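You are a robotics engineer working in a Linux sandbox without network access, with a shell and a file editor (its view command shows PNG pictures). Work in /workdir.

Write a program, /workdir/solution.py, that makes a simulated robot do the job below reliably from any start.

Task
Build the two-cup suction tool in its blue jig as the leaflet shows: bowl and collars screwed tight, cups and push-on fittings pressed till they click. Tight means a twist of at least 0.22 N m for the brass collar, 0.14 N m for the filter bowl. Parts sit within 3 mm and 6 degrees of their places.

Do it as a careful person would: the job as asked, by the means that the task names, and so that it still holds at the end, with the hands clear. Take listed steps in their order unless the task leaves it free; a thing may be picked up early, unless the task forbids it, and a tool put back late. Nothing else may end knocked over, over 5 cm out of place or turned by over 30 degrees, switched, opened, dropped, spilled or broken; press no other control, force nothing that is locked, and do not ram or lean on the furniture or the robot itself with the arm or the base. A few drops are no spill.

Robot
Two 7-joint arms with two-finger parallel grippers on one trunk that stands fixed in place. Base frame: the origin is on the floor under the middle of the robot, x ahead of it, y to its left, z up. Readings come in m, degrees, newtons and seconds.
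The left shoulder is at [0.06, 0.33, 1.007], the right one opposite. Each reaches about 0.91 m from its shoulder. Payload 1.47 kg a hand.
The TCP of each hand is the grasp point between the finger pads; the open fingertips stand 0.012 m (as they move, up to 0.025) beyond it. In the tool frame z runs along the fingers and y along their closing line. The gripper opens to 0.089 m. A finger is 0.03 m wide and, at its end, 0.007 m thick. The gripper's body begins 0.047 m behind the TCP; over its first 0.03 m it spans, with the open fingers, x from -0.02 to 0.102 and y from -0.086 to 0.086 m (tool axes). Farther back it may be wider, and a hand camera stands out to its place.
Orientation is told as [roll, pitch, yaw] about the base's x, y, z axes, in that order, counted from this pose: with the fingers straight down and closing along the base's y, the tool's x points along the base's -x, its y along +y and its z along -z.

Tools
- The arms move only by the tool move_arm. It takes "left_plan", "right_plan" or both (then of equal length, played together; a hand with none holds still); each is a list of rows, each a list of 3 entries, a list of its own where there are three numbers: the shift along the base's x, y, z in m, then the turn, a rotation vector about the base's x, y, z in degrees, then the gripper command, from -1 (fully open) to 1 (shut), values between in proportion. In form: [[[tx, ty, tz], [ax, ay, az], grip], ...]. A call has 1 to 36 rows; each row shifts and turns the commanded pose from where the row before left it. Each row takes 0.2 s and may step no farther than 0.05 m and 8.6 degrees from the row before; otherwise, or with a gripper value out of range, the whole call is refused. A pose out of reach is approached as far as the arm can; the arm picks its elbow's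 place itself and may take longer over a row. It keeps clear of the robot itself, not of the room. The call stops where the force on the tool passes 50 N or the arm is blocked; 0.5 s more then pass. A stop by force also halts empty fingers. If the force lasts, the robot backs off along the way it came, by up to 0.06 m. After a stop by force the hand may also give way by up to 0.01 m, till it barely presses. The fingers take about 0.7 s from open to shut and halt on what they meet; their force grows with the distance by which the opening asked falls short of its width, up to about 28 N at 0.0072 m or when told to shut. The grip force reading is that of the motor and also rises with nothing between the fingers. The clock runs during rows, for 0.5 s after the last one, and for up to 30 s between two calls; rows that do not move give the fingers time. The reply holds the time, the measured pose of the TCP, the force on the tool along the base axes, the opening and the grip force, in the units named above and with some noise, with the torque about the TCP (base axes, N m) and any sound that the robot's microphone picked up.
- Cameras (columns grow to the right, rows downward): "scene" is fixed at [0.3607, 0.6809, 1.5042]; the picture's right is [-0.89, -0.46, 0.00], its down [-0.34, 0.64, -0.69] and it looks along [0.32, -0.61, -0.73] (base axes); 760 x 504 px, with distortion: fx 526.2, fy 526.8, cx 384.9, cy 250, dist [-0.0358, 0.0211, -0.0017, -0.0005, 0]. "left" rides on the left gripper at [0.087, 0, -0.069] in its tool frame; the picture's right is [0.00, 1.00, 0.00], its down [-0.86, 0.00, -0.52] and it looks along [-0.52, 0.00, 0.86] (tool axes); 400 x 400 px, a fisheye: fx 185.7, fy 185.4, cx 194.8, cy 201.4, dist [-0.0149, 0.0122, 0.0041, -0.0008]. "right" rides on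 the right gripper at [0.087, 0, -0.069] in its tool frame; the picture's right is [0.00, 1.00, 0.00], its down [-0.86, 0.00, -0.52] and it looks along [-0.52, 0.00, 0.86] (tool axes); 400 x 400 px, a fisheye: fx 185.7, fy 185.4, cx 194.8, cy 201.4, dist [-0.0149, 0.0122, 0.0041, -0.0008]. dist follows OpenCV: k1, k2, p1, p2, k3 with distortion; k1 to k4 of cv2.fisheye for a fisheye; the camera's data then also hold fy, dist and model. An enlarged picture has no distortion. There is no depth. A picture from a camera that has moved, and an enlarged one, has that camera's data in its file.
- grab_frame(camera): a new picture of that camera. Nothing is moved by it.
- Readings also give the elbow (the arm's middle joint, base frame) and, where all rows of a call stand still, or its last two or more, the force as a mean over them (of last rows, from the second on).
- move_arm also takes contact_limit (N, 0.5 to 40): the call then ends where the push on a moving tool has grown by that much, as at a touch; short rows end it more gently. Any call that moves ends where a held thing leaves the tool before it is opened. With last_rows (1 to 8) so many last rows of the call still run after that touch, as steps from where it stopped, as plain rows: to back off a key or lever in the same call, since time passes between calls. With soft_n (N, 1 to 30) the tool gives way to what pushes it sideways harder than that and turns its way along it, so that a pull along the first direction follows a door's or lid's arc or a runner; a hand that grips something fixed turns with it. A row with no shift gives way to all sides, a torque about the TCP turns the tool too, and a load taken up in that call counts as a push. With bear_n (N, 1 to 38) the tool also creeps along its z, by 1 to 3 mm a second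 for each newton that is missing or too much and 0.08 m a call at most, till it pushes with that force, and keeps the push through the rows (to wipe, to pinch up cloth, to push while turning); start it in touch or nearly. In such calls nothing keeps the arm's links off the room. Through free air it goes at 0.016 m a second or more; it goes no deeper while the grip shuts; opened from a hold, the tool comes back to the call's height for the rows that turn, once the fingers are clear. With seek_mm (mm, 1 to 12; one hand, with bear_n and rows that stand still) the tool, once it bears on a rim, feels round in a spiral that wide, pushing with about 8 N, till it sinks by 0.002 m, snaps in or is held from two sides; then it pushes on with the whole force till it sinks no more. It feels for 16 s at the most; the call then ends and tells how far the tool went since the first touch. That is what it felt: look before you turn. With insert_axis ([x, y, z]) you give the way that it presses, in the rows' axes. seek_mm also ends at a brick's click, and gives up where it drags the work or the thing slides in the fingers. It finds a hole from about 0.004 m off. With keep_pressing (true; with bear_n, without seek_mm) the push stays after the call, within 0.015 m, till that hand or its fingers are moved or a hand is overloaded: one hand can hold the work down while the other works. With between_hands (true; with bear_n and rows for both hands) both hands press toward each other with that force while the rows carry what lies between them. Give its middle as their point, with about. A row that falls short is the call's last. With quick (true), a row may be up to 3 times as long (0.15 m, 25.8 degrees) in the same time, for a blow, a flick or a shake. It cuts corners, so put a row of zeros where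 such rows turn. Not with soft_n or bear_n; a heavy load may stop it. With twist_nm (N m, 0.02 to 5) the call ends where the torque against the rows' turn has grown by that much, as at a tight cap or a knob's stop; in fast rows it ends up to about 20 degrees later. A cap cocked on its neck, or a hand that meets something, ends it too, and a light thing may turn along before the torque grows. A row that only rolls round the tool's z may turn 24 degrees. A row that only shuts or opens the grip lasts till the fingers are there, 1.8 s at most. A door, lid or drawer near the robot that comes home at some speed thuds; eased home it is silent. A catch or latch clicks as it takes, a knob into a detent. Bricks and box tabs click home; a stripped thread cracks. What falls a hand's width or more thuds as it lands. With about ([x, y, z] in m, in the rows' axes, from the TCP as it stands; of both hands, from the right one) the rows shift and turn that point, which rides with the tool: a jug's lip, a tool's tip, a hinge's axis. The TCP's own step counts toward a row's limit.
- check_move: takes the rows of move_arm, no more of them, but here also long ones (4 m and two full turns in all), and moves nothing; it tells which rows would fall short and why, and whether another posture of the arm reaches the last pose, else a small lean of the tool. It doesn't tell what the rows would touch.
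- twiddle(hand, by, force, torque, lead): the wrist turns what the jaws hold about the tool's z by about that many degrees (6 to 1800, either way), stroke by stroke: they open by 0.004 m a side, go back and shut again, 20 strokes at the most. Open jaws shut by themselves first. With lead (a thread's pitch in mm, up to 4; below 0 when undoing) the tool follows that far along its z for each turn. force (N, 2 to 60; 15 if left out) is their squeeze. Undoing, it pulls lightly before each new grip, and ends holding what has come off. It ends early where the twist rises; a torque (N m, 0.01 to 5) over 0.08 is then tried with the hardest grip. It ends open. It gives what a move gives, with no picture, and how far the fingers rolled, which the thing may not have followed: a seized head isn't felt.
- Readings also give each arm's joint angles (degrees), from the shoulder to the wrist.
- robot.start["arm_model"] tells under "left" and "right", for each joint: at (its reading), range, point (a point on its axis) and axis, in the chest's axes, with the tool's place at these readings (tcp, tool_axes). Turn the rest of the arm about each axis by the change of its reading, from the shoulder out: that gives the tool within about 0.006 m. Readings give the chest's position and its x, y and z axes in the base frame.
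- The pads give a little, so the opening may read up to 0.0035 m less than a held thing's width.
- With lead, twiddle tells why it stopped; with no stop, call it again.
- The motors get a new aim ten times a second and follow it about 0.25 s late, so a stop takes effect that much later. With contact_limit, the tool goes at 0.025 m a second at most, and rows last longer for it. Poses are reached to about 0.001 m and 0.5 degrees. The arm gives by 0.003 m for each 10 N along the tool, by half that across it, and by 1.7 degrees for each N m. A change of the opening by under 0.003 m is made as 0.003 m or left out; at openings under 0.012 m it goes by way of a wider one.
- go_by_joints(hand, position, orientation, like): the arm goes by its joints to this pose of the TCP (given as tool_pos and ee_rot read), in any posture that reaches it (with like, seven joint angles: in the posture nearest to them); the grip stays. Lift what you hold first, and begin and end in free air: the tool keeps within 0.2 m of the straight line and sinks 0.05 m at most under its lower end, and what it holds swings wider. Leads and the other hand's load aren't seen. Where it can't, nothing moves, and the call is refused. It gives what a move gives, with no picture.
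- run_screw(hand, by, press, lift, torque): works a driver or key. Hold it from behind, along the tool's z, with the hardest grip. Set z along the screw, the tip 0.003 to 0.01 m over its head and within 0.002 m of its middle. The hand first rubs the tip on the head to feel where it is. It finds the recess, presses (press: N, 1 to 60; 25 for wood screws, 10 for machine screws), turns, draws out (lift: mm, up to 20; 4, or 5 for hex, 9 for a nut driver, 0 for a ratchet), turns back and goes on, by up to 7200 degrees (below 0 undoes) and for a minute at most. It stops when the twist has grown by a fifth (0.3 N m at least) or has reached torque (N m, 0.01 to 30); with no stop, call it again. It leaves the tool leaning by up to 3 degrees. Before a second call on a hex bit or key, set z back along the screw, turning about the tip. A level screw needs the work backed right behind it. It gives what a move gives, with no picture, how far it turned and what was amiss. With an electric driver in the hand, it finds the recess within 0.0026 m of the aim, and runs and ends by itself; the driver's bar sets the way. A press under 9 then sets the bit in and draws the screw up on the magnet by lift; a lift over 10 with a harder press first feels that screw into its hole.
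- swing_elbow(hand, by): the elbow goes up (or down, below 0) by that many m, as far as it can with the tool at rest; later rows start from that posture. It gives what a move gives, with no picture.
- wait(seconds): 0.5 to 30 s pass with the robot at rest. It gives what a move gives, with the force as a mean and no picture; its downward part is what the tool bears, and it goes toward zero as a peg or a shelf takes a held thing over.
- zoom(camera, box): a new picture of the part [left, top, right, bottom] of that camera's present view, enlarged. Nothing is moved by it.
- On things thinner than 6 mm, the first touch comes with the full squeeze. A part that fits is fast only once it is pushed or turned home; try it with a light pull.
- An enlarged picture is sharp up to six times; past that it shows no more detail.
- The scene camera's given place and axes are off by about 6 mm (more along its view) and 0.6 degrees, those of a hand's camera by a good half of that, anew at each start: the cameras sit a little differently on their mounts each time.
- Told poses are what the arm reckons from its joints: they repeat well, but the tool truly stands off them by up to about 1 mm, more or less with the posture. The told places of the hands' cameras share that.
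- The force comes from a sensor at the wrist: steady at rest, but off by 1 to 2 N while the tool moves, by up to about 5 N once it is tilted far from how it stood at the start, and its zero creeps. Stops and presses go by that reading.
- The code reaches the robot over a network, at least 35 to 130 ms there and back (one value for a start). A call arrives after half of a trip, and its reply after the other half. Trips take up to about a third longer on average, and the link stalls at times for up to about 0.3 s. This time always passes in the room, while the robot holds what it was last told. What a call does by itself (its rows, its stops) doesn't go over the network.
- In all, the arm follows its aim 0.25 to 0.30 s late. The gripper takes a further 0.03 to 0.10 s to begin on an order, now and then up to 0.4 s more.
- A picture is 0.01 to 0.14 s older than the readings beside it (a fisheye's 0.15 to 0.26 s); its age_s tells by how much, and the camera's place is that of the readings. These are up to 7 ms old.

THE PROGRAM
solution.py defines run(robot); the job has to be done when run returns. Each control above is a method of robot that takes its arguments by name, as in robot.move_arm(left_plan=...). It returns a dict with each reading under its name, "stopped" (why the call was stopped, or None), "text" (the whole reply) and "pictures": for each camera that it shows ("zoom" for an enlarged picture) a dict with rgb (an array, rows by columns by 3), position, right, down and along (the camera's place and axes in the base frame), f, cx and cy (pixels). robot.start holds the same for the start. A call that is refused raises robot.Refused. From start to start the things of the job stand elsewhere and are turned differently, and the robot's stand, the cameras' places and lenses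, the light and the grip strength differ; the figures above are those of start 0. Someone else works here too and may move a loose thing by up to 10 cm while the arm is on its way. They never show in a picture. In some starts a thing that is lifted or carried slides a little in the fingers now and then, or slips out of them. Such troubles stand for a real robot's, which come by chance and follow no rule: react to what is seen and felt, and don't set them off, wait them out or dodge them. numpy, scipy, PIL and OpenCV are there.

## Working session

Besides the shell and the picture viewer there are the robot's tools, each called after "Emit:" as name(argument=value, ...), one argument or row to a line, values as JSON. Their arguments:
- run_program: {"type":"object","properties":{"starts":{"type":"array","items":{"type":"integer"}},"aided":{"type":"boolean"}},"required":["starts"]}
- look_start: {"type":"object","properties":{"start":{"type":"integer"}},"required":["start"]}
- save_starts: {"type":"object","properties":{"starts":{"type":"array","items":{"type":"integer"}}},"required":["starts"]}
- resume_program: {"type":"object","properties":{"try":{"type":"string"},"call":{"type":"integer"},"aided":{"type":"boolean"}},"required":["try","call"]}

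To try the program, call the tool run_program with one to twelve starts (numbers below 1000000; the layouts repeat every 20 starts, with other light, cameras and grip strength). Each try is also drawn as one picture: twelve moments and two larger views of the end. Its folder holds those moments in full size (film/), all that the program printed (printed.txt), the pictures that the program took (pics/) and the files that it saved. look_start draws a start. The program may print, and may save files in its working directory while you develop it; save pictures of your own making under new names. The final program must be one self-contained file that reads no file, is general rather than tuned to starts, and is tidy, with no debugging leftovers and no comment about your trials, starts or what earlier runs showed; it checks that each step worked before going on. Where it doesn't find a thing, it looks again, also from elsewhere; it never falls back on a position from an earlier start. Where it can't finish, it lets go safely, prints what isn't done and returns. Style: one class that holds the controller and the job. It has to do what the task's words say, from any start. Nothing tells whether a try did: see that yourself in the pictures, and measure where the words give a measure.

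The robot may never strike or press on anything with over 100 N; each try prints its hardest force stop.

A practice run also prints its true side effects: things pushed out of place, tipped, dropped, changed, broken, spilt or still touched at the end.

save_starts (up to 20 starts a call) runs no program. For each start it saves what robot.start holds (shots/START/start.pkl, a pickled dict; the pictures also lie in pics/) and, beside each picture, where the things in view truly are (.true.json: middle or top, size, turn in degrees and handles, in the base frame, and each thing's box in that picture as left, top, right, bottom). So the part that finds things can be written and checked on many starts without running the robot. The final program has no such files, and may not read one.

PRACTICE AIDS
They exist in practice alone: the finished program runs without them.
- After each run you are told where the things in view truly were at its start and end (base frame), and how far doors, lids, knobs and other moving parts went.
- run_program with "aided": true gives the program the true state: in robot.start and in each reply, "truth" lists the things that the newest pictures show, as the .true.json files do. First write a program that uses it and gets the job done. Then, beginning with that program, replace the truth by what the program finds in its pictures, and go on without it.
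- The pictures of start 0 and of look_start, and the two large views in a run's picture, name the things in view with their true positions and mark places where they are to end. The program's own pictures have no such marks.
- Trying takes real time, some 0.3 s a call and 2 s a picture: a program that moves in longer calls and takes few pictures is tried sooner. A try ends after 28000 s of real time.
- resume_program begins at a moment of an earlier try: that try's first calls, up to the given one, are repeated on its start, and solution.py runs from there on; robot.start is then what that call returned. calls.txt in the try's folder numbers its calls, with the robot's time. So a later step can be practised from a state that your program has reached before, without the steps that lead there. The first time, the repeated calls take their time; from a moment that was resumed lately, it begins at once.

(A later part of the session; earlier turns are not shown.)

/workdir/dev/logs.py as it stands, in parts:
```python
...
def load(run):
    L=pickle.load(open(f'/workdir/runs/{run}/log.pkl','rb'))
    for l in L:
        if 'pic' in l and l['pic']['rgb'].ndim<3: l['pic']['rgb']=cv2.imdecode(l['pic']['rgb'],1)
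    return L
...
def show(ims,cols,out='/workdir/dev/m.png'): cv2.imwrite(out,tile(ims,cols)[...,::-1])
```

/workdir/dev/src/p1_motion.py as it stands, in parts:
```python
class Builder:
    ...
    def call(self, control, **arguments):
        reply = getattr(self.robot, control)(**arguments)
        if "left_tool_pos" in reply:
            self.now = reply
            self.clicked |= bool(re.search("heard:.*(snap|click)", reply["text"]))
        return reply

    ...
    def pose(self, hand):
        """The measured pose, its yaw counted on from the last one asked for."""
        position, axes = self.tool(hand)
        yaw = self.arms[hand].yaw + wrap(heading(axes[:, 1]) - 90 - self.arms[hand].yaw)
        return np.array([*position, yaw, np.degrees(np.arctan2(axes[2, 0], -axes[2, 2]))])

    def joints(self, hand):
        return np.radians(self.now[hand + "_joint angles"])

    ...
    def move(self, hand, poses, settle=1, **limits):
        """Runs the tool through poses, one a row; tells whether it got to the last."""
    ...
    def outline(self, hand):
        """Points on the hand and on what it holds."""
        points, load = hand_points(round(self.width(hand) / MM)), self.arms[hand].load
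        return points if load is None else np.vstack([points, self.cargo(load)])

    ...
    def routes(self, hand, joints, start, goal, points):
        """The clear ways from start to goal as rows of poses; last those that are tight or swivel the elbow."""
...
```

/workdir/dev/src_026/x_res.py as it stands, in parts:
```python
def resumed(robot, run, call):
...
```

```bash
cd /workdir/dev/src; cat p2_vision.py p4_find.py p5_parts.py
```

```text
    # ---- cameras: pictures and the fitting of edges

    def view(self, hand, picture):
        """A picture with its camera's corrected place, ready for measuring."""
        image = cv2.GaussianBlur(picture["rgb"].astype(np.float32), (0, 0), 0.7)
        told = np.array([picture["right"], picture["down"], picture["along"]]).T
        view = Record(hand=hand, image=image / np.median(image), f=picture["f"], told=(picture["position"], told),
                      middle=np.array([picture["cx"], picture["cy"]]), tool=self.tool(hand),
                      fingers=placed(hand_solids(self.width(hand))[5:] + hand_solids(0)[:1], *self.tool(hand), 1.5 * MM))
        return self.corrected(view, self.arms[hand].eye)

    @staticmethod
    def corrected(view, eye):
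        position, axes = view.told
        view.position, view.axes = position + axes @ eye[:3] * MM, axes @ turn(eye[3:])
        return view

    def zoom(self, hand, points):
        """An enlarged picture that holds the given points."""
        arm = self.arms[hand]
        arm.lens = arm.lens or self.robot.grab_frame(camera=hand)["pictures"][hand]
        position, axes = self.tool(hand)
        local = (points - position - axes @ CAMERA_AT) @ axes @ CAMERA_AXES
        flat = np.clip(local[:, :2] / np.maximum(local[:, 2:], 0.02), -1.4, 1.4)
        middle, half = (flat.max(0) + flat.min(0)) / 2, max(np.ptp(flat, axis=0).max() / 2, 0.17)
        corners = middle + half * np.array([[[-1, -1], [-1, 1]], [[1, -1], [1, 1]]])
        radius = np.linalg.norm(corners, axis=2, keepdims=True) + 1e-9
        bent = corners / radius * np.arctan(radius) * arm.lens["f"] + (arm.lens["cx"], arm.lens["cy"])
        edges = bent[0, :, 0].max(), bent[:, 0, 1].max(), bent[1, :, 0].min(), bent[:, 1, 1].min()
        reply = self.robot.zoom(camera=hand, box=[int(round(v)) for v in np.clip(edges, 0, 400)])
        return self.view(hand, reply["pictures"]["zoom"])

    @staticmethod
    def edges(view, solids, others=()):
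        """The points of the solids' edges that a view should show, with their normals in it."""
        scale = np.linalg.norm(solids[0].centre - view.position) / view.f
        spacing = max(4 * scale, 0.8 * MM)
        found = [contours(solid, view.position, spacing) for solid in solids]
        points, ways = np.vstack([f[0] for f in found]), np.vstack([f[1] for f in found])
        open_to_view = np.repeat([s.paint == "inner" and unit(view.position - s.centre) @ s.axes[:, 2] > 0.65
                                  for s in solids], [len(f[0]) for f in found])
        places = pixels(view, points)
        along = pixels(view, points + 0.1 * MM * ways) - places
        keep = ((places > 6) & (places < np.array(view.image.shape[1::-1]) - 6)).all(1)
        keep &= open_to_view | ~hidden(points, view.position, solids)
        keep &= ~hidden(points, view.position, [*others, *view.fingers])
        return Record(view=view, points=points[keep], normals=unit(along[keep][:, ::-1] * (1, -1)),
                      length=keep.sum() * spacing / MM)

    @staticmethod
    def contrast(edge, places):
        """From 0 to 1: how clearly the picture changes across the edges, put at these places."""
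        image, normals = edge.view.image, 1.5 * edge.normals
        across = np.linalg.norm(sample(image, places + normals) - sample(image, places - normals), axis=-1)
        normals = normals[:, ::-1] * (1, -1)
        along = np.linalg.norm(sample(image, places + normals) - sample(image, places - normals), axis=-1)
        excess = np.maximum(across - along, 0)
        return excess / (excess + 0.2)

    @staticmethod
    def seek(edge, places, reach):
        """The offsets in pixels from places to the likeliest edges across them, and their weights."""
        steps = np.arange(-np.ceil(2 * reach + 2), np.ceil(2 * reach + 2) + 0.1, 0.5)
        lines = places[:, None] + steps[:, None] * edge.normals[:, None]
        aside = (edge.normals[:, ::-1] * (1, -1))[:, None]
        profile = sum(sample(edge.view.image, lines + side * aside) for side in (-1.5, 0, 1.5)) / 3
        slope = np.linalg.norm(profile[:, 4:] - profile[:, :-4], axis=2)
        left, mid, right = slope[:, :-2], slope[:, 1:-1], slope[:, 2:]
        merit = mid / (mid + 0.15) * ((mid >= left) & (mid > right)) * np.exp(-0.5 * (steps[3:-3] / reach) ** 2)
        index = np.arange(len(places)), merit.argmax(1)
        left, mid, right = left[index], mid[index], right[index]
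        offsets = steps[3:-3][index[1]] + 0.25 * np.clip((right - left) / (2 * mid - left - right + 1e-9), -1, 1)
        return offsets, (mid / (mid + 0.15)) ** 2 * (merit[index] > 0.02)

    def fit(self, edges, where, spread, start=None, reaches=(4, 3, 2, 1.5, 1.5)):
        """The change that lays edges best onto their pictures, and the share that then lies on one.

        where(edge, change) gives an edge's pixels; spread tells how far each unknown may well be off.
        """
        spread = np.array(spread, float)
        change = np.zeros(len(spread)) if start is None else np.array(start, float)
        free = np.flatnonzero(spread)
        for reach in reaches:
            places = [where(edge, change) for edge in edges]
            offsets, weights = map(np.concatenate, zip(*(self.seek(e, p, reach) for e, p in zip(edges, places))))
            slopes = np.array([np.concatenate([((where(e, change + nudge) - p) * e.normals).sum(1) / 0.01
                                               for e, p in zip(edges, places)])
                               for nudge in 0.01 * np.eye(len(spread))[free]]).T
            step = np.zeros(len(free))
            for _ in range(4):
                trust = weights / (1 + ((offsets - slopes @ step) / (0.5 * reach)) ** 2) ** 2
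                normal = slopes.T @ (slopes * trust[:, None]) + np.diag(spread[free] ** -2)
                step = np.linalg.solve(normal, slopes.T @ (trust * offsets) - change[free] / spread[free] ** 2)
            change[free] += step
        share = np.mean((np.abs(offsets - slopes @ step) < 1.5) & (weights > 0.12)) if len(offsets) else 0.0
        return change, share

    def search(self, edge, where, changes):
        """The one of many changes that brings edges onto the most contrast."""
        places = np.array([where(edge, change) for change in changes])
        return changes[self.contrast(edge, places).mean(1).argmax()]

    # ---- finding the jig, the leaflet and the table's edge

    @staticmethod
    def plain_tints(view):
        """Brightness and two hues of each pixel against the picture's usual colour."""
        return (np.log((view.image / np.median(view.image, (0, 1)) + 0.1) / 1.1) @ HUES).astype(np.float32)

    def find_jig(self, view):
        """The jig, from the two blue blocks at the ends of its bar, or None."""
        tints, top = self.plain_tints(view), self.table.z + BAR_TOP
        blue = cv2.dilate((tints[..., 1] < -0.25).astype(np.uint8), np.ones((5, 5)))
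        spots = on_level(view, cv2.connectedComponentsWithStats(blue)[3][1:], top)
        best, found = 0.45, None
        for a, b in combinations(spots, 2):
            if not 0.24 < np.linalg.norm(a - b) < 0.33:
                continue
            jig = Record(kind="jig", position=(a + b) / 2, axes=turn([0, 0, heading(a - b) - 90]))
            edge = self.edges(view, placed(BAR[:1] + STAND, jig.position, jig.axes))

            def where(edge, change):
                return pixels(view, moved(edge.points, change, jig.position))

            changes = np.array([(x, y, 0, 0, 0, yaw) for x, y in grid(18, 3, 2) for yaw in range(-4, 5, 2)])
            change, share = self.fit([edge], where, [9, 9, 0, 0, 0, 3], self.search(edge, where, changes), (2, 1.5))
            if share > best:
                best, found = share, shifted(jig, change, jig.position)
        if found is not None:
            head = np.hstack([grid(0.008, 0.004, 2) + (0, 0.06), np.full((25, 1), 0.005)])
            near, far = (sample(tints, pixels(view, found.position + side * head @ found.axes.T))[:, 0].mean()
                         for side in (np.array([1, 1, 1]), np.array([-1, -1, 1])))
            found.axes = found.axes @ turn([0, 0, 0 if near > far else 180])
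        return found

    def find_leaflet(self, view):
        """The leaflet, from the outline of its bright front behind the jig, or None."""
        tints = cv2.GaussianBlur(self.plain_tints(view), (0, 0), 1)
        paper = tints[..., 0] + tints[..., 1]
        foot = [[(0, y, 6 * way) for y in range(-195, 200, 30)] for way in (1, -1)]
        sides = [[(0, side * (210 - 6 * way), z) for z in range(15, 200, 25) for side in (-1, 1)] for way in (1, -1)]
        rim = np.concatenate([foot, sides], 1) * MM @ SHEET[0].axes.T
        places = np.array(list(product(np.arange(0.05, 0.42, 0.007), np.arange(-0.35, 0.36, 0.009), [-BAR_TOP])))
        best, found = 0.06, None
        for yaw in range(-45, 46, 2):
            axes = turn([0, 0, yaw])
            values = sample(paper, pixels(view, (self.jig.position + places)[:, None, None] + rim @ axes.T))
            scores = np.clip(values[:, 0] - values[:, 1], -0.15, 0.15).mean(1)
            if scores.max() > best:
                best, found = scores.max(), Record(kind="leaflet", position=self.jig.position + places[scores.argmax()], axes=axes)
        return found

    def find_front(self, view):
        """Where the table ends toward the robot."""
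        xs = self.jig.position[0] - np.arange(0.06, 0.45, 0.003)
        ys = self.jig.position[1] + np.arange(-0.35, 0.35, 0.01)
        places = pixels(view, np.stack(np.broadcast_arrays(xs[:, None], ys, self.table.z), -1))
        seen = sample((~cover(view, view.fingers)).astype(np.float32), places) > 0.9
        seen &= ((places > 0) & (places < view.image.shape[1::-1])).all(2)
        grey = (np.abs(sample(self.plain_tints(view), places)) < (0.45, 0.12, 0.08)).all(2)
        ended = (grey & seen).sum(1) <= 0.4 * seen.sum(1)
        return xs[ended.argmax() if ended.any() else -1]

    def register(self, hand, views):
        """Lays the bar onto views of it by moving the jig and a hand's camera; tells the share that fits."""
        jig, arm = self.jig, self.arms[hand]
        bar, stand = (placed(solids, jig.position, jig.axes) for solids in (BAR, STAND))
        edges = [self.edges(self.corrected(view, arm.eye), bar, stand) for view in views]
        for index, edge in enumerate(edges):
            places = pixels(edge.view, edge.points)
            shift = self.search(edge, lambda _, step: places + step, grid(36, 2, 2))
            edge.stance, edge.target = 12 + 3 * (index // 2), places + shift

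        def where(edge, change):
            view = self.corrected(copy(edge.view), change[6:12])
            return pixels(view, moved(edge.points, change, jig.position) + change[edge.stance:][:3] * MM)

        def misses(change):
            return np.concatenate([(where(e, change) - e.target).mean(0) for e in edges] + [change / (spread + 1e-3)])

        spread = np.array([5, 5, 0, 0, 0, 1] + [3, 3, 3, 0.4, 0.4, 0.4] + [0.5] * (3 * len(views) // 2))
        start = least_squares(misses, np.zeros(len(spread)), loss="soft_l1").x
        change, share = self.fit(edges, where, spread, start, (4, 3, 2, 2, 1.5))
        arm.eye, self.jig = change[6:12], shifted(jig, change, jig.position)
        self.note("register", hand, share, change[:12], np.abs(change[12:]).max())
        return share

    def calibrate(self, hand):
        """Finds from views of the bar how a hand's camera sits and where the jig is for that arm."""
        tries = [(0.0, self.arms[hand].eye, self.jig)]
        for _ in range(3):
            views = self.bar_views(hand)
            for _ in range(2 if len(views) > 4 else 0):
                tries.append((self.register(hand, views), self.arms[hand].eye, self.jig))
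            share, self.arms[hand].eye, self.jig = max(tries, key=lambda attempt: attempt[0])
            if share > 0.68:
                return
        if share < 0.5:
            raise RuntimeError(f"the {hand} camera does not show the bar well enough")

    # ---- finding parts

    def bare(self, view):
        """The pixels in which nothing but the table and loose parts can show."""
        places = np.stack(np.meshgrid(*map(np.arange, view.image.shape[1::-1])), -1)
        points = on_level(view, places, self.table.z)
        fixed = self.obstacles(self.loose)
        load = self.arms[view.hand].load
        fixed += [] if load is None else placed(solids_of(load), *view.tool, 0.003)
        return self.on_table(points, 0.004) & ~cover(view, fixed + view.fingers)

    def on_table(self, points, margin):
        aside = np.abs(points[..., 1] - self.jig.position[1])
        return (points[..., 0] > self.table.front + margin) & (aside < BENCH - margin)

    def tints(self, view, bare):
        """Brightness and two hues of each pixel against the table round it."""
        small = cv2.resize(view.image, None, fx=0.25, fy=0.25, interpolation=cv2.INTER_AREA)
        seen = cv2.resize(bare.astype(np.uint8), small.shape[1::-1], interpolation=cv2.INTER_NEAREST) > 0
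        usual = np.median(small[seen], 0)
        small = np.clip(np.where(seen[..., None], 150 * small / usual, 150), 1, 255).round().astype(np.uint8)
        reach = int(min(14 * view.scale, 60)) + 1
        small = cv2.medianBlur(np.pad(small, ((reach,), (reach,), (0,)), constant_values=150), 2 * reach + 1)
        ground = cv2.blur(small[reach:-reach, reach:-reach] / 150, (5, 5)) * usual
        ratio = np.log((view.image / cv2.resize(ground, bare.shape[::-1]) + 0.1) / 1.1)
        return ratio @ HUES

    def evidence(self, view, bare):
        """For each paint a map, from -1 up, of how much likelier it is than the table or anything else."""
        tints = self.tints(view, bare)
        logs = {paint: -4 * np.log1p((((tints - mean) / spread) ** 2).sum(2) / 5) - np.log(spread).sum()
                for paint, (mean, spread) in PAINTS.items()}
        other = np.logaddexp(logs.pop("table"), 0.5)
        return {paint: (np.clip((log - other) / 3, -1, 2) * bare).astype(np.float32) for paint, log in logs.items()}

    def match(self, view, evidence, body, slack=14):
        """Slides a part's painted outline over the evidence: its best score, and the part there."""
        far = np.linalg.norm(middle(body) - view.position)
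        centre = pixels(view, middle(body))
        scale = np.linalg.norm(pixels(view, on_level(view, centre, self.table.z + 0.012) + MM * np.eye(3)) - centre, axis=1).max()
        half, slack = int(34 * scale), int(slack * scale)
        shrink = max(scale / 0.8, 1)
        solids = sorted(solids_of(body, "look"), key=lambda s: -np.linalg.norm(s.centre - view.position))
        size = int(2 * half / shrink) + 1
        solids = [s for s in solids if s.paint != "inner"]
        labels, paints = np.zeros((size, size), np.uint8), sorted({s.paint for s in solids})
        for solid in solids:
            if solid.paint != "hole" or np.linalg.norm(solid.centre - view.position) < far:
                corners = (silhouette(view, solid) - centre + half) / shrink
                cv2.fillConvexPoly(labels, np.round(16 * corners).astype(np.int32), paints.index(solid.paint) + 1, shift=4)
        steps = np.arange(size + 2 * int(slack / shrink)) * shrink - half - int(slack / shrink) * shrink
        window = (np.stack(np.meshgrid(steps, steps), -1) + centre).astype(np.float32)
        scores = sum(cv2.matchTemplate(cv2.remap(evidence[paint], window, None, cv2.INTER_LINEAR),
                                       (labels == index + 1).astype(np.float32), cv2.TM_CCORR)
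                     for index, paint in enumerate(paints) if paint != "hole")
        _, score, _, place = cv2.minMaxLoc(scores)
        point = on_level(view, centre + steps[list(place)] + half, middle(body)[2])
        found = Record(kind=body.kind, position=body.position + point - middle(body), axes=body.axes)
        return score * (shrink / scale) ** 2, score / max((labels > 0).sum(), 1), found

    def refine(self, view, body, slack):
        """A resting part laid onto its edges in a picture, the share of them that fits, and their length."""
        turning = not KINDS[body.kind].round or abs(body.axes[2, 2]) < 0.5
        pivot, others = middle(body), solids_of(self.jig)
        edge = self.edges(view, solids_of(body, "look"), others)
        if len(edge.points) < 20:
            return body, 0.0, 0.0

        def where(edge, change):
            return pixels(view, moved(edge.points, change, pivot))

        shifts = np.pad(grid(slack, 1.5, 2), ((0, 0), (0, 4)))
        steps = pixels(view, pivot + shifts[:, :3] * MM) - pixels(view, pivot)
        turns = np.outer((-12, -6, 0, 6, 12) if turning else (0,), np.eye(6)[5])
        scores = np.array([self.contrast(edge, where(edge, spin) + steps[:, None]).mean(1) for spin in turns])
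        best = np.unravel_index(scores.argmax(), scores.shape)
        body = shifted(body, turns[best[0]] + shifts[best[1]], pivot)
        pivot, edge = middle(body), self.edges(view, solids_of(body, "look"), others)
        change, share = self.fit([edge], where, [3, 3, 0, 0, 0, 6 * turning], reaches=(3, 2, 1.5, 1.5))
        return shifted(body, change, pivot), share, edge.length

    def explain(self, view, evidence, kind, point):
        """The resting part of a kind that best explains the colours and edges round a point, or None."""
        guesses = []
        for group in postures(kind):
            matches = [self.match(view, evidence, resting(kind, axes, point)) for axes in group]
            scores = np.array([match[0] for match in matches])
            peaks = (scores >= np.roll(scores, 1)) & (scores >= np.roll(scores, -1)) | (scores > 0.97 * scores.max())
            for index, slack in product([i for i in np.argsort(-scores) if peaks[i] and scores[i] > 50][:4], (1.5, 6)):
                body, share, length = self.refine(view, matches[index][2], slack)
                score, fill, _ = self.match(view, evidence, body, 0)
                body.merit, body.quality = score + 5 * length * (share - 0.7), share * np.clip(2 * fill + 0.3, 0, 1)
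                guesses.append(body)
        return max(guesses, key=lambda body: body.merit, default=None)

    def find_parts(self, view, bare, evidence):
        """The loose parts that a picture shows, each with a weight: how well it shows them."""
        guesses, parts = [], []
        for kind in COUNTS:
            known = KINDS[kind]
            blurred = cv2.GaussianBlur(evidence[known.mark], (0, 0), 2 * view.scale)
            _, _, stats, centres = cv2.connectedComponentsWithStats((blurred > 0.15).astype(np.uint8))
            for centre in centres[1:][stats[1:, cv2.CC_STAT_AREA] > 50 * view.scale ** 2]:
                point = on_level(view, centre, self.table.z + known.girth.min() / 2) - known.girth.min() / 2 * UP
                guesses.append(self.explain(view, evidence, kind, point))
        taken = np.zeros_like(bare)
        for body in sorted(filter(None, guesses), key=lambda body: -body.merit):
            mask = cover(view, solids_of(body))
            if (mask & taken).sum() < 0.25 * mask.sum():
                taken |= cv2.dilate(mask.astype(np.uint8), np.ones((5, 5))) > 0
                body.quality *= self.in_sight(view, bare, body) ** 2
                sight = view.position - middle(body)
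                body.weight = body.quality ** 2 * unit(sight)[2] * min(view.f * MM / np.linalg.norm(sight), 2)
                if body.quality > 0.3 and body.merit > 80:
                    parts.append(body)
        return parts

    @staticmethod
    def in_sight(view, bare, body):
        """The share of a part's outline that lies on the bare table in a picture."""
        block = solids_of(body)[0]
        return min((cover(view, [block]) & bare).sum() / cv2.contourArea(silhouette(view, block)), 1)

    def take_in(self, view):
        """Brings the list of loose parts up to date with a picture."""
        bare = self.bare(view)
        if bare.mean() < 0.08:
            return
        far = on_level(view, np.argwhere(bare).mean(0)[::-1], self.table.z) - view.position
        view.scale = view.f * MM / (far @ view.axes[:, 2])
        evidence = self.evidence(view, bare)
        found, kept = self.find_parts(view, bare, evidence), []
        for old in self.loose:
            same = [new for new in found if np.linalg.norm(middle(new) - middle(old)) < 0.017]
            if same:
                found = [new for new in found if new is not same[0]]
                if same[0].weight > 0.8 * old.weight:
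                    vars(old).update(vars(same[0]))
            elif self.in_sight(view, bare, old) > 0.6 and self.match(view, evidence, old, 3)[1] < 0.05:
                self.last_seen = middle(old)
                continue
            kept.append(old)
        self.loose = kept + found
```

```bash
cd /workdir; ls runs | tail -15; ls runs/028_start10; for s in 10 17 19; do echo == $s; grep -E "TROUBLE|SLID|MISFIND|STOP|HUNT|move|HEARD" runs/028_start$s/notes.txt | cut -c1-210 | head -40; done
```

```text
026_start8
026_start9
027_start15
028_start0
028_start1
028_start10
028_start13
028_start15
028_start16
028_start17
028_start18
028_start19
028_start2
028_start5
028_start6
calls.txt
film
film.png
log.pkl
notes.txt
pics
printed.txt
solution.py
states.pkl
== 10
68 103 move left filter [  0.449   0.051   0.775 270.      0.   ] [  0.68    0.152   0.85  270.      0.   ] 0.121
91 141 move left bowl [  0.501   0.262   0.766 174.753   0.   ] [ 0.533 -0.045  0.766 20.     0.   ] 6.627
94 148 HEARD ['heard: thud']
95 149 HUNT bowl [0.501 0.262 0.757]
161 254 HUNTED False [([0.318, 0.167, 0.017], 91)]
161 254 HUNT bowl None
228 367 HUNTED False [([0.318, 0.167, 0.017], 91)]
228 367 TROUBLE no loose bowl is to be seen
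228 367 HUNT bowl None
295 480 HUNTED False [([0.318, 0.167, 0.017], 91)]
295 480 TROUBLE no loose bowl is to be seen
295 480 HUNT bowl None
362 593 HUNTED False [([0.318, 0.167, 0.017], 91)]
362 593 TROUBLE no loose bowl is to be seen
362 593 HUNT bowl None
428 704 HUNTED False [([0.318, 0.167, 0.017], 91)]
428 704 TROUBLE no loose bowl is to be seen
428 704 HUNT bowl None
495 817 HUNTED False [([0.318, 0.167, 0.017], 91)]
495 817 TROUBLE no loose bowl is to be seen
495 817 HUNT bowl None
561 930 HUNTED False [([0.318, 0.167, 0.017], 91)]
561 930 TROUBLE no loose bowl is to be seen
561 930 HUNT bowl None
628 1041 HUNTED False [([0.318, 0.167, 0.017], 91)]
628 1041 TROUBLE no loose bowl is to be seen
628 1041 HUNT bowl None
694 1152 HUNTED False [([0.318, 0.167, 0.017], 91)]
694 1152 TROUBLE no loose bowl is to be seen
== 17
64 93 MISFIND 22 sensor vacuum sensor [3.67  0.519 0.   ] 0.898 0.395
70 100 move left filter [  0.573   0.165   0.775 255.      0.   ] [  0.682   0.101   0.85  255.      0.   ] 0.242
95 140 move right bowl [  0.513   0.202   0.77  274.921  45.   ] [  0.483   0.007   0.776 280.    -45.   ] 2.094
105 159 STOP stopped in row 5 (right hand): the held thing left the tool; the commanded pose is now the measured one
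105 160 TROUBLE the right hand was stopped as it rose: stopped in row 5 (right hand): the held thing left the tool; the commanded pose is now the measured one
105 160 HUNT bowl [0.514 0.205 0.839]
120 180 MISFIND 32 sleeve filter bowl [ -7.315  10.953 -10.   ] 0.356 0.081
123 184 HUNTED True [([0.502, 0.269, 0.762], 0)]
123 184 move left bowl [  0.503   0.269   0.788 285.      0.   ] [  0.679   0.1     0.861 285.      0.   ] 0.151
194 325 move right sensor [  0.553  -0.253   0.771 235.73  -35.   ] [  0.471  -0.017   0.769 220.     55.   ] 2.497
206 347 TROUBLE the fingers did not close on the sensor
207 349 HUNT sensor [ 0.546 -0.263  0.752]
210 353 MISFIND 39 sensor vacuum sensor [3.737 1.712 0.   ] 0.741 0.378
210 353 HUNTED True [([0.482, -0.267, 0.752], 90)]
210 353 move right sensor [ 0.495 -0.256  0.77  45.27  45.   ] [  0.499  -0.017   0.771 140.    -45.   ] 3.162
221 380 SLID 41 [-0.3  0.6  3.7] 3
226 388 move left sensor [  0.484  -0.005   0.783 140.225  10.   ] [  0.678   0.041   0.851 135.     10.   ] 0.121
268 439 HEARD ['heard: snap']
270 443 move right ejector [  0.564  -0.168   0.77  166.095 -30.   ] [  0.477   0.009   0.768 120.     60.   ] 3.017
288 475 move right ejector [  0.487  -0.006   0.773 120.069 -15.   ] [  0.679  -0.022   0.841  89.915 -15.   ] 0.576
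298 488 STOP stopped in row 6 (right hand): the held thing left the tool; the commanded pose is now the measured one
298 488 HEARD ['heard: thud']
298 490 TROUBLE the right arm was stopped on its way: stopped in row 6 (right hand): the held thing left the tool; the commanded pose is now the measured one
298 490 HUNT ejector [ 0.566 -0.015  0.895]
369 598 HUNTED False [([0.113, 0.128, 0.063], 0)]
369 598 HUNT ejector None
436 704 HUNTED False [([0.113, 0.128, 0.063], 0)]
436 704 TROUBLE no loose ejector is to be seen
436 704 HUNT ejector None
503 810 HUNTED False [([0.113, 0.128, 0.063], 0)]
503 810 TROUBLE no loose ejector is to be seen
503 810 HUNT ejector None
567 912 HUNTED False [([0.113, 0.128, 0.063], 0)]
567 912 TROUBLE no loose ejector is to be seen
567 912 HUNT ejector None
634 1017 HUNTED False [([0.113, 0.128, 0.063], 0)]
634 1017 TROUBLE no loose ejector is to be seen
634 1017 HUNT ejector None
701 1123 HUNTED False [([0.113, 0.128, 0.063], 0)]
701 1123 TROUBLE no loose ejector is to be seen
== 19
61 94 MISFIND 21 silencer bronze silencer [1.216 4.889 0.   ] 0.78 0.376
70 108 move left bowl [  0.746   0.12    0.774 195.117  10.   ] [  0.534  -0.023   0.774 120.     10.   ] 9.549
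89 147 move left filter [  0.51    0.385   0.775 105.      0.   ] [  0.68    0.201   0.85  105.      0.   ] 0.116
113 178 move right bowl [  0.522  -0.032   0.768 210.299  55.   ] [  0.499  -0.011   0.777 180.    -35.   ] 1.55
124 197 STOP stopped in row 5 (right hand): the held thing left the tool; the commanded pose is now the measured one
124 199 TROUBLE the right hand was stopped as it rose: stopped in row 5 (right hand): the held thing left the tool; the commanded pose is now the measured one
124 199 HUNT bowl [ 0.52  -0.026  0.838]
127 203 HUNTED True [([0.459, -0.014, 0.757], 91)]
127 203 move right bowl [  0.453   0.      0.77  114.07   45.   ] [  0.495  -0.021   0.776 120.    -45.   ] 1.941
145 234 move left bowl [  0.489  -0.011   0.789 270.072   0.   ] [  0.68    0.199   0.862 270.      0.   ] 0.007
214 375 move left sensor [  0.555   0.043   0.768 236.588  55.   ] [  0.504   0.01    0.772 200.    -35.   ] 2.217
231 406 HUNT bush [0.522 0.134 0.748]
246 425 HUNTED True [([0.574, 0.291, 0.748], 0), ([0.523, 0.133, 0.748], 0)]
246 425 move left sensor [  0.49    0.004   0.781 270.      0.   ] [  0.679   0.14    0.848 270.      0.   ] 0.011
257 441 STOP stopped in row 5 (left hand): the held thing left the tool; the commanded pose is now the measured one
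257 441 HEARD ['heard: thud']
257 443 TROUBLE the left arm was stopped on its way: stopped in row 5 (left hand): the held thing left the tool; the commanded pose is now the measured one
257 443 HUNT sensor [0.537 0.038 0.904]
258 443 HEARD ['heard: thud']
328 555 HUNTED False [([0.291, 0.015, 0.012], 90)]
328 555 HUNT sensor None
348 587 MISFIND 67 silencer bronze silencer [2.121 2.893 0.   ] 0.833 0.427
394 666 HUNTED False [([0.291, 0.015, 0.012], 90)]
394 666 TROUBLE no loose sensor is to be seen
394 666 HUNT sensor None
442 742 MISFIND 90 bush vacuum ejector [23.677  9.75   0.   ] 0.485 0.162
460 777 HUNTED False [([0.291, 0.015, 0.012], 90)]
460 777 TROUBLE no loose sensor is to be seen
460 777 HUNT sensor [ 0.641 -0.046  0.753]
530 893 HUNTED False [([0.291, 0.015, 0.012], 90)]
530 893 TROUBLE no loose sensor is to be seen
530 893 HUNT sensor None
594 1000 HUNTED False [([0.291, 0.015, 0.012], 90)]
594 1000 TROUBLE no loose sensor is to be seen
594 1000 HUNT sensor None
661 1109 HUNTED False [([0.291, 0.015, 0.012], 90)]
661 1109 TROUBLE no loose sensor is to be seen
661 1109 HUNT sensor None
727 1219 HUNTED False [([0.291, 0.015, 0.012], 90)]
727 1219 TROUBLE no loose sensor is to be seen
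```

```bash
cd /workdir; sed -n 86,98p runs/028_start10/calls.txt | cut -c1-300; grep -nE "^(9[0-6]) " runs/028_start10/notes.txt | cut -c1-200; cat dev/logs.py; cd dev; cat > t39.py <<'E'
import sys,pickle,numpy as np
L=pickle.load(open(f'/workdir/runs/{sys.argv[1]}/log.pkl','rb'))
for i,e in enumerate(L):
    if int(sys.argv[3])<=e['call']<=int(sys.argv[4]):
        print(i,e['tag'],e['call'],round(e['time'],1),e['hand'],e['tool'][0].round(3),[(t['centre'],t['tilt'],t.get('turn')) for t in e['truth'] or [] if sys.argv[2] in t['name']])
E
python3 t39.py 028_start10 "filter bowl" 40 100
```

```text
86 135.8 s move_arm
87 136.9 s move_arm
88 138.5 s move_arm
89 139.6 s move_arm
90 141.2 s move_arm
91 141.2 s zoom
92 143.0 s check_move
93 147.6 s move_arm
94 148.6 s move_arm
95 148.7 s zoom
96 149.4 s check_move
97 152.2 s move_arm
98 152.3 s zoom
12:91 141 inspect filter 0.803 0.949
13:91 141 advance filter 14
14:91 141 advance bowl 14
15:91 141 move left bowl [  0.501   0.262   0.766 174.753   0.   ] [ 0.533 -0.045  0.766 20.     0.   ] 6.627
16:94 148 HEARD ['heard: thud']
17:95 149 advance bowl 13
18:95 149 HUNT bowl [0.501 0.262 0.757]
import pickle,cv2,numpy as np,glob,sys
def load(run):
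    L=pickle.load(open(f'/workdir/runs/{run}/log.pkl','rb'))
    for l in L:
        if 'pic' in l and l['pic']['rgb'].ndim<3: l['pic']['rgb']=cv2.imdecode(l['pic']['rgb'],1)
    return L
def tile(ims,cols):
    h=max(i.shape[0] for i in ims); w=max(i.shape[1] for i in ims)
    M=np.zeros((h*((len(ims)+cols-1)//cols),w*cols,3),np.uint8)
    for i,im in enumerate(ims): M[i//cols*h:i//cols*h+im.shape[0],i%cols*w:i%cols*w+im.shape[1]]=im
    return M
def show(ims,cols,out='/workdir/dev/m.png'): cv2.imwrite(out,tile(ims,cols)[...,::-1])
13 bar_views 41 65.7 right [0.651 0.016 0.955] [([0.501, 0.262, 0.757], 91, None)]
14 bar_views 42 65.7 right [0.651 0.016 0.955] [([0.501, 0.262, 0.757], 91, None)]
15 bar_views 45 70.7 right [0.583 0.101 0.982] [([0.501, 0.262, 0.757], 91, None)]
16 bar_views 46 70.7 right [0.583 0.101 0.982] [([0.501, 0.262, 0.757], 91, None)]
17 bar_views 49 74.2 right [0.624 0.036 0.956] [([0.501, 0.262, 0.757], 91, None)]
18 bar_views 50 74.2 right [0.624 0.036 0.956] [([0.501, 0.262, 0.757], 91, None)]
19 bar_views 54 81.2 right [0.6   0.092 0.955] [([0.501, 0.262, 0.757], 91, None)]
20 bar_views 55 81.2 right [0.6   0.092 0.955] [([0.501, 0.262, 0.757], 91, None)]
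21 look_at 59 90.9 right [ 0.717 -0.06   1.005] [([0.501, 0.262, 0.757], 91, None)]
22 look_at 62 95.2 right [ 0.707 -0.366  1.017] [([0.501, 0.262, 0.757], 91, None)]
23 look_at 65 98.9 right [ 0.476 -0.366  1.016] [([0.501, 0.262, 0.757], 91, None)]
24 look_at 68 103.2 right [ 0.477 -0.085  1.018] [([0.501, 0.262, 0.757], 91, None)]
25 look_again 74 118.2 left [0.449 0.051 0.845] [([0.501, 0.262, 0.757], 91, None)]
26 sight 82 130.1 left [0.68  0.152 0.91 ] [([0.501, 0.262, 0.757], 91, None)]
27 inspect 91 141.2 left [0.679 0.151 0.917] [([0.501, 0.262, 0.757], 91, None)]
28 look_again 95 148.6 left [0.501 0.263 0.837] [([0.337, 0.173, 0.026], 137, None)]
29 look_at 98 152.2 left [0.428 0.274 1.017] [([0.318, 0.167, 0.017], 91, None)]
```

```bash
cd /workdir/dev; python3 - <<'E'
from logs import *
L=load('028_start10')
show([L[i]['pic']['rgb'] for i in (27,28,29)],3)
print(L[28]['truth'][:3])
print([ (t['name'],t['centre']) for t in L[28]['truth']])
E
ls /workdir/runs/028_start10/film; cat /workdir/runs/028_start10/printed.txt | head -30
```

```text
[{'name': 'guide bush', 'centre': [0.477, 0.441, 0.748], 'size': [0.026, 0.026, 0.016], 'yaw': 143.0, 'tilt': 0, 'foot_top_z': [0.74, 0.756]}, {'name': 'stem spring', 'centre': [0.679, 0.522, 0.752], 'size': [0.02, 0.019, 0.024], 'yaw': 108.0, 'tilt': 0, 'foot_top_z': [0.74, 0.764]}, {'name': 'stem sleeve', 'centre': [0.624, 0.292, 0.753], 'size': [0.024, 0.024, 0.026], 'yaw': 35.0, 'tilt': 0, 'foot_top_z': [0.74, 0.766]}]
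[('guide bush', [0.477, 0.441, 0.748]), ('stem spring', [0.679, 0.522, 0.752]), ('stem sleeve', [0.624, 0.292, 0.753]), ('guide bush', [0.484, -0.317, 0.748]), ('stem spring', [0.679, -0.17, 0.752]), ('stem sleeve', [0.762, -0.096, 0.753]), ('filter element', [0.68, 0.15, 0.83]), ('brass collar', [0.547, 0.11, 0.746]), ('bellows cup', [0.714, 0.323, 0.752]), ('brass collar', [0.566, -0.167, 0.746]), ('bellows cup', [0.676, -0.285, 0.752]), ('filter bowl', [0.337, 0.173, 0.026]), ('vacuum sensor', [0.577, -0.266, 0.752]), ('vacuum ejector', [0.543, 0.34, 0.753]), ('bronze silencer', [0.515, -0.254, 0.749]), ('tool bar', [0.68, 0.09, 0.825])]
00_0s.png
01_43s.png
02_81s.png
03_126s.png
04_178s.png
05_262s.png
06_375s.png
07_524s.png
08_721s.png
09_852s.png
10_998s.png
11_1160s.png
Giving up: no loose bowl is to be seen.
Not done: bowl, sensor, ejector, silencer, bush, bush, spring, spring, sleeve, sleeve, collar, collar, cup, cup.
```

View /workdir/dev/m.png

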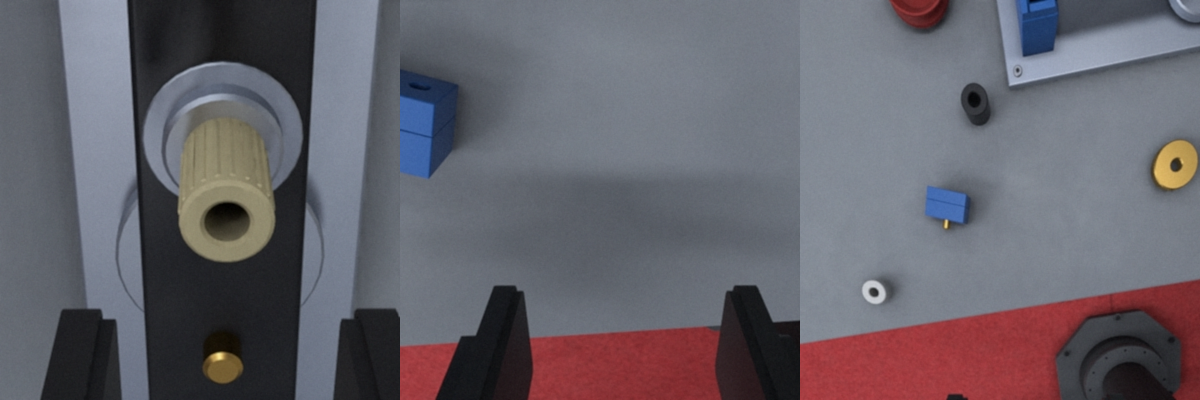

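```bash
cd /workdir; for d in runs/02[0-8]_start*; do [ -f $d/notes.txt ] || continue; awk -v d=$d '/ move /{m=$0} /left the tool; the commanded/&&/STOP/{s=$0; f=1} f&&/HUNT /{h=$0} f&&/HUNTED/{print d; print "   " m; print "   " substr(s,1,50); print "   " h; print "   " $0; f=0}' $d/notes.txt; done | cut -c1-170 | sed 's/runs\///' | head -150
```

```text
026_start0
   68 102 move left filter [  0.705   0.413   0.775 165.      0.   ] [  0.68    0.149   0.85  135.      0.   ] 0.189
   80 128 STOP stopped in row 4 (left hand): the held
   80 130 HUNT filter [0.695 0.413 0.908]
   83 132 HUNTED [([0.802, 0.43, 0.749], 90)]
026_start11
   206 351 move left sensor [  0.799   0.192   0.771 122.664  20.   ] [ 0.552 -0.023  0.771 40.    20.   ] 7.591
   217 365 STOP stopped in row 15 (left hand): the he
   217 369 HUNT sensor [0.564 0.105 1.01 ]
   221 373 HUNTED [([0.556, 0.077, 0.752], 90)]
026_start11
   718 1153 move left collar [ 0.514  0.497  0.766 75.     0.   ] [ 0.681  0.264  0.907 75.     0.   ] 0.077
   718 1152 STOP stopped in row 5 (left hand): the he
   806 1348 HUNT collar [0.514 0.497 0.746]
   837 1387 HUNTED [([0.68, 0.265, 0.878], 0), ([0.488, 0.056, 0.746], 0)]
026_start12
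   70 101 move left filter [  0.535   0.095   0.777 150.     10.   ] [  0.729   0.151   0.852 120.     10.   ] 0.447
   82 121 STOP stopped in row 5 (left hand): the held
   82 122 HUNT filter [0.576 0.106 0.91 ]
   85 125 HUNTED [([0.522, 0.097, 0.749], 90)]
026_start12
   315 465 move right ejector [  0.628  -0.075   0.77  173.252   0.   ] [  0.543  -0.032   0.77  320.      0.   ] 5.962
   331 493 STOP stopped in row 1 (right hand): the he
   332 495 HUNT ejector [ 0.543 -0.032  0.88 ]
   336 501 HUNTED [([0.569, -0.053, 0.757], 0)]
026_start12
   951 1357 move right collar [  0.536  -0.223   0.77  195.     20.   ] [  0.729  -0.035   0.911 195.     20.   ] 0.503
   963 1375 STOP stopped in row 6 (right hand): the h
   963 1377 HUNT collar [ 0.543 -0.216  0.982]
   966 1379 HUNTED [([0.73, 0.216, 0.878], 0), ([0.534, -0.21, 0.746], 0)]
028_start0
   68 107 move right silencer [  0.77   -0.062   0.77  196.195  15.   ] [  0.491  -0.179   0.77  200.     15.   ] 9.123
   76 126 STOP stopped in row 5 (right hand): the hel
   76 127 HUNT silencer [ 0.77  -0.062  0.841]
   79 130 HUNTED True [([0.776, -0.061, 0.749], 91)]
028_start0
   335 545 move right silencer [  0.471  -0.185   0.769 202.093  55.   ] [  0.504  -0.005   0.772 160.    -35.   ] 2.366
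   349 568 STOP stopped in row 15 (right hand): the h
   349 573 HUNT silencer [ 0.53  -0.093  0.842]
   353 577 HUNTED True [([0.506, -0.171, 0.749], 91)]
028_start1
   70 113 move left silencer [  0.77    0.197   0.769 225.6    10.   ] [ 0.486 -0.009  0.769 40.    10.   ] 8.069
   85 146 STOP stopped in row 2 (left hand): the held
   88 154 HUNT silencer [ 0.486 -0.01   0.767]
   95 168 HUNTED True [([0.584, 0.012, 0.749], 91)]
028_start1
   856 1525 move left cup [  0.576   0.441   0.766 135.      0.   ] [  0.68    0.266   0.911 135.      0.   ] 0.004
   865 1538 STOP stopped in row 5 (left hand): the he
   865 1540 HUNT cup [0.576 0.442 0.836]
   868 1543 HUNTED True [([0.577, 0.441, 0.752], 0), ([0.718, -0.194, 0.752], 0)]
028_start13
   264 435 move left ejector [  0.594   0.075   0.772 128.221  10.   ] [ 0.55   0.044  0.772 40.    10.   ] 5.871
   275 450 STOP stopped in row 10 (left hand): the he
   275 452 HUNT ejector [0.561 0.051 0.843]
   279 458 HUNTED True [([0.555, 0.123, 0.753], 90)]
028_start13
   550 874 move right sleeve [  0.664  -0.221   0.775 195.     20.   ] [  0.677  -0.086   0.881 195.     20.   ] 0.444
   562 892 STOP stopped in row 11 (right hand): the h
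   562 895 HUNT sleeve [ 0.667 -0.087  0.975]
   565 898 HUNTED True [([0.725, 0.376, 0.753], 0), ([0.666, -0.181, 0.753], 0)]
028_start17
   95 140 move right bowl [  0.513   0.202   0.77  274.921  45.   ] [  0.483   0.007   0.776 280.    -45.   ] 2.094
   105 159 STOP stopped in row 5 (right hand): the he
   105 160 HUNT bowl [0.514 0.205 0.839]
   123 184 HUNTED True [([0.502, 0.269, 0.762], 0)]
028_start17
   288 475 move right ejector [  0.487  -0.006   0.773 120.069 -15.   ] [  0.679  -0.022   0.841  89.915 -15.   ] 0.576
   298 488 STOP stopped in row 6 (right hand): the he
   298 490 HUNT ejector [ 0.566 -0.015  0.895]
   369 598 HUNTED False [([0.113, 0.128, 0.063], 0)]
028_start18
   512 812 move left spring [  0.598   0.104   0.771 135.     10.   ] [  0.678   0.216   0.853 135.     10.   ] 1.919
   524 835 STOP stopped in row 6 (left hand): the hel
   524 837 HUNT spring [0.61  0.118 0.975]
   527 839 HUNTED True [([0.768, 0.023, 0.749], 90), ([0.68, -0.035, 0.834], 0)]
028_start19
   113 178 move right bowl [  0.522  -0.032   0.768 210.299  55.   ] [  0.499  -0.011   0.777 180.    -35.   ] 1.55
   124 197 STOP stopped in row 5 (right hand): the he
   124 199 HUNT bowl [ 0.52  -0.026  0.838]
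   127 203 HUNTED True [([0.459, -0.014, 0.757], 91)]
028_start19
   246 425 move left sensor [  0.49    0.004   0.781 270.      0.   ] [  0.679   0.14    0.848 270.      0.   ] 0.011
   257 441 STOP stopped in row 5 (left hand): the hel
   257 443 HUNT sensor [0.537 0.038 0.904]
   328 555 HUNTED False [([0.291, 0.015, 0.012], 90)]
```

```bash
cd /workdir/dev; cat > src/x_e1.py <<'E'

def run(robot):
    b = resumed(robot, '028_start10', 92)
    def tell():
        r = robot.grab_frame(camera='scene')
        print(round(b.now['time'], 2), b.pose('left'), [(t['centre'], t['tilt'], t['yaw']) for t in r['truth'] if t['name'] == 'filter bowl'])
    tell()
    goal = np.array([0.501, 0.262, 0.836, 174.75, 0])
    poses = next(b.routes('left', b.joints('left'), b.pose('left'), goal, b.outline('left')))
    print(poses)
    for i in range(0, len(poses), 3):
        b.move('left', poses[i:i + 3], settle=0); tell()
    for i in range(3):
        b.call('wait', seconds=0.5); tell()
E
sh mk.sh x_e1.py; cat mk.sh
```

```text
2018 ../solution.py
cd /workdir/dev; python3 build.py ../solution.py p0_head.py p0b_kinds.py p1_motion.py p2_vision.py p3_look.py p4_find.py p5_parts.py p6_plan.py p7_act.py p8_job.py x_log.py x_res.py ${1:-x_run.py} && python3 -c "import ast;ast.parse(open('/workdir/solution.py').read())" && wc -l ../solution.py
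```

Emit:
resume_program(
  try="runs/028_start10",
  call=92,
  aided=true,
)

```text
start 10: the program ran to its end; ended at 155 s after 19 calls; force stops 0; side effects: suction bowl on the floor; picture: runs/029_start10/film.png
truly, at the start (base frame, m): guide bush middle [0.477, 0.441, 0.748], turned 143.0 degrees; stem spring middle [0.679, 0.522, 0.752], turned 108.0 degrees; stem sleeve middle [0.624, 0.292, 0.753], turned 35.0 degrees; guide bush middle [0.484, -0.317, 0.748], turned -96.0 degrees; stem spring middle [0.679, -0.17, 0.752], turned 167.0 degrees; stem sleeve middle [0.762, -0.096, 0.753], turned -65.0 degrees; filter element middle [0.449, 0.048, 0.755], turned 65.0 degrees; brass collar middle [0.547, 0.11, 0.746], turned -180.0 degrees; bellows cup middle [0.714, 0.323, 0.752], turned -81.0 degrees; brass collar middle [0.566, -0.167, 0.746], turned 27.0 degrees; bellows cup middle [0.676, -0.285, 0.752], turned 111.0 degrees; filter bowl middle [0.501, 0.262, 0.757], turned -5.0 degrees; vacuum sensor middle [0.577, -0.266, 0.752], turned 166.0 degrees; vacuum ejector middle [0.543, 0.34, 0.753], turned 159.0 degrees; bronze silencer middle [0.515, -0.254, 0.749], turned -18.0 degrees; tool bar middle [0.68, 0.09, 0.825], turned -90.0 degrees
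truly, at the end (base frame, m): guide bush middle [0.477, 0.441, 0.748], turned 143.0 degrees; stem spring middle [0.679, 0.522, 0.752], turned 108.0 degrees; stem sleeve middle [0.624, 0.292, 0.753], turned 35.0 degrees; guide bush middle [0.484, -0.317, 0.748], turned -96.0 degrees; stem spring middle [0.679, -0.17, 0.752], turned 167.0 degrees; filter element middle [0.68, 0.15, 0.83], turned 65.0 degrees; brass collar middle [0.547, 0.11, 0.746], turned -180.0 degrees; bellows cup middle [0.714, 0.323, 0.752], turned -81.0 degrees; brass collar middle [0.566, -0.167, 0.746], turned 27.0 degrees; bellows cup middle [0.676, -0.285, 0.752], turned 111.0 degrees; filter bowl middle [0.318, 0.167, 0.017], turned -70.0 degrees; vacuum sensor middle [0.577, -0.266, 0.752], turned 166.0 degrees; vacuum ejector middle [0.543, 0.34, 0.753], turned 159.0 degrees; bronze silencer middle [0.515, -0.254, 0.749], turned -18.0 degrees; tool bar middle [0.68, 0.09, 0.825], turned -90.0 degrees; suction tool leaflet middle [0.916, 0.174, 0.873], turned -89.0 degrees
143.0 [  0.679   0.151   0.917 269.699   0.4  ] [([0.501, 0.262, 0.757], 91, -5.0)]
[[  0.666   0.159   0.917 262.395   0.369]
 [  0.652   0.168   0.917 255.091   0.338]
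 [  0.638   0.176   0.917 247.787   0.308]
 [  0.625   0.185   0.917 240.484   0.277]
 [  0.611   0.194   0.917 233.18    0.246]
 [  0.597   0.202   0.917 225.876   0.215]
 [  0.583   0.211   0.917 218.572   0.185]
 [  0.57    0.219   0.917 211.269   0.154]
 [  0.556   0.228   0.917 203.965   0.123]
 [  0.542   0.236   0.917 196.661   0.092]
 [  0.528   0.245   0.917 189.357   0.062]
 [  0.515   0.253   0.917 182.054   0.031]
 [  0.501   0.262   0.917 174.75    0.   ]
 [  0.501   0.262   0.917 174.75    0.   ]
 [  0.501   0.262   0.89  174.75    0.   ]
 [  0.501   0.262   0.863 174.75    0.   ]
 [  0.501   0.262   0.836 174.75    0.   ]
 [  0.501   0.262   0.836 174.75    0.   ]]
144.3 [  0.638   0.176   0.917 247.999   0.3  ] [([0.501, 0.262, 0.757], 91, -5.0)]
145.7 [  0.597   0.204   0.917 225.9    -0.   ] [([0.501, 0.262, 0.757], 91, -5.0)]
147.1 [  0.555   0.227   0.918 203.699   0.5  ] [([0.501, 0.262, 0.757], 91, -5.0)]
148.4 [  0.515   0.254   0.916 181.9    -0.2  ] [([0.501, 0.262, 0.757], 91, -5.0)]
149.7 [  0.501   0.262   0.89  175.1    -0.3  ] [([0.501, 0.262, 0.757], 91, -5.0)]
151.0 [  0.501   0.262   0.836 174.6     0.2  ] [([0.451, 0.222, 0.757], 91, -85.0)]
152.2 [  0.501   0.262   0.836 174.7     0.2  ] [([0.339, 0.174, 0.026], 142, -6.0)]
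153.4 [  0.501   0.262   0.836 174.7     0.2  ] [([0.318, 0.167, 0.017], 91, -70.0)]
154.6 [  0.501   0.262   0.836 174.7     0.2  ] [([0.318, 0.167, 0.017], 91, -70.0)]
```

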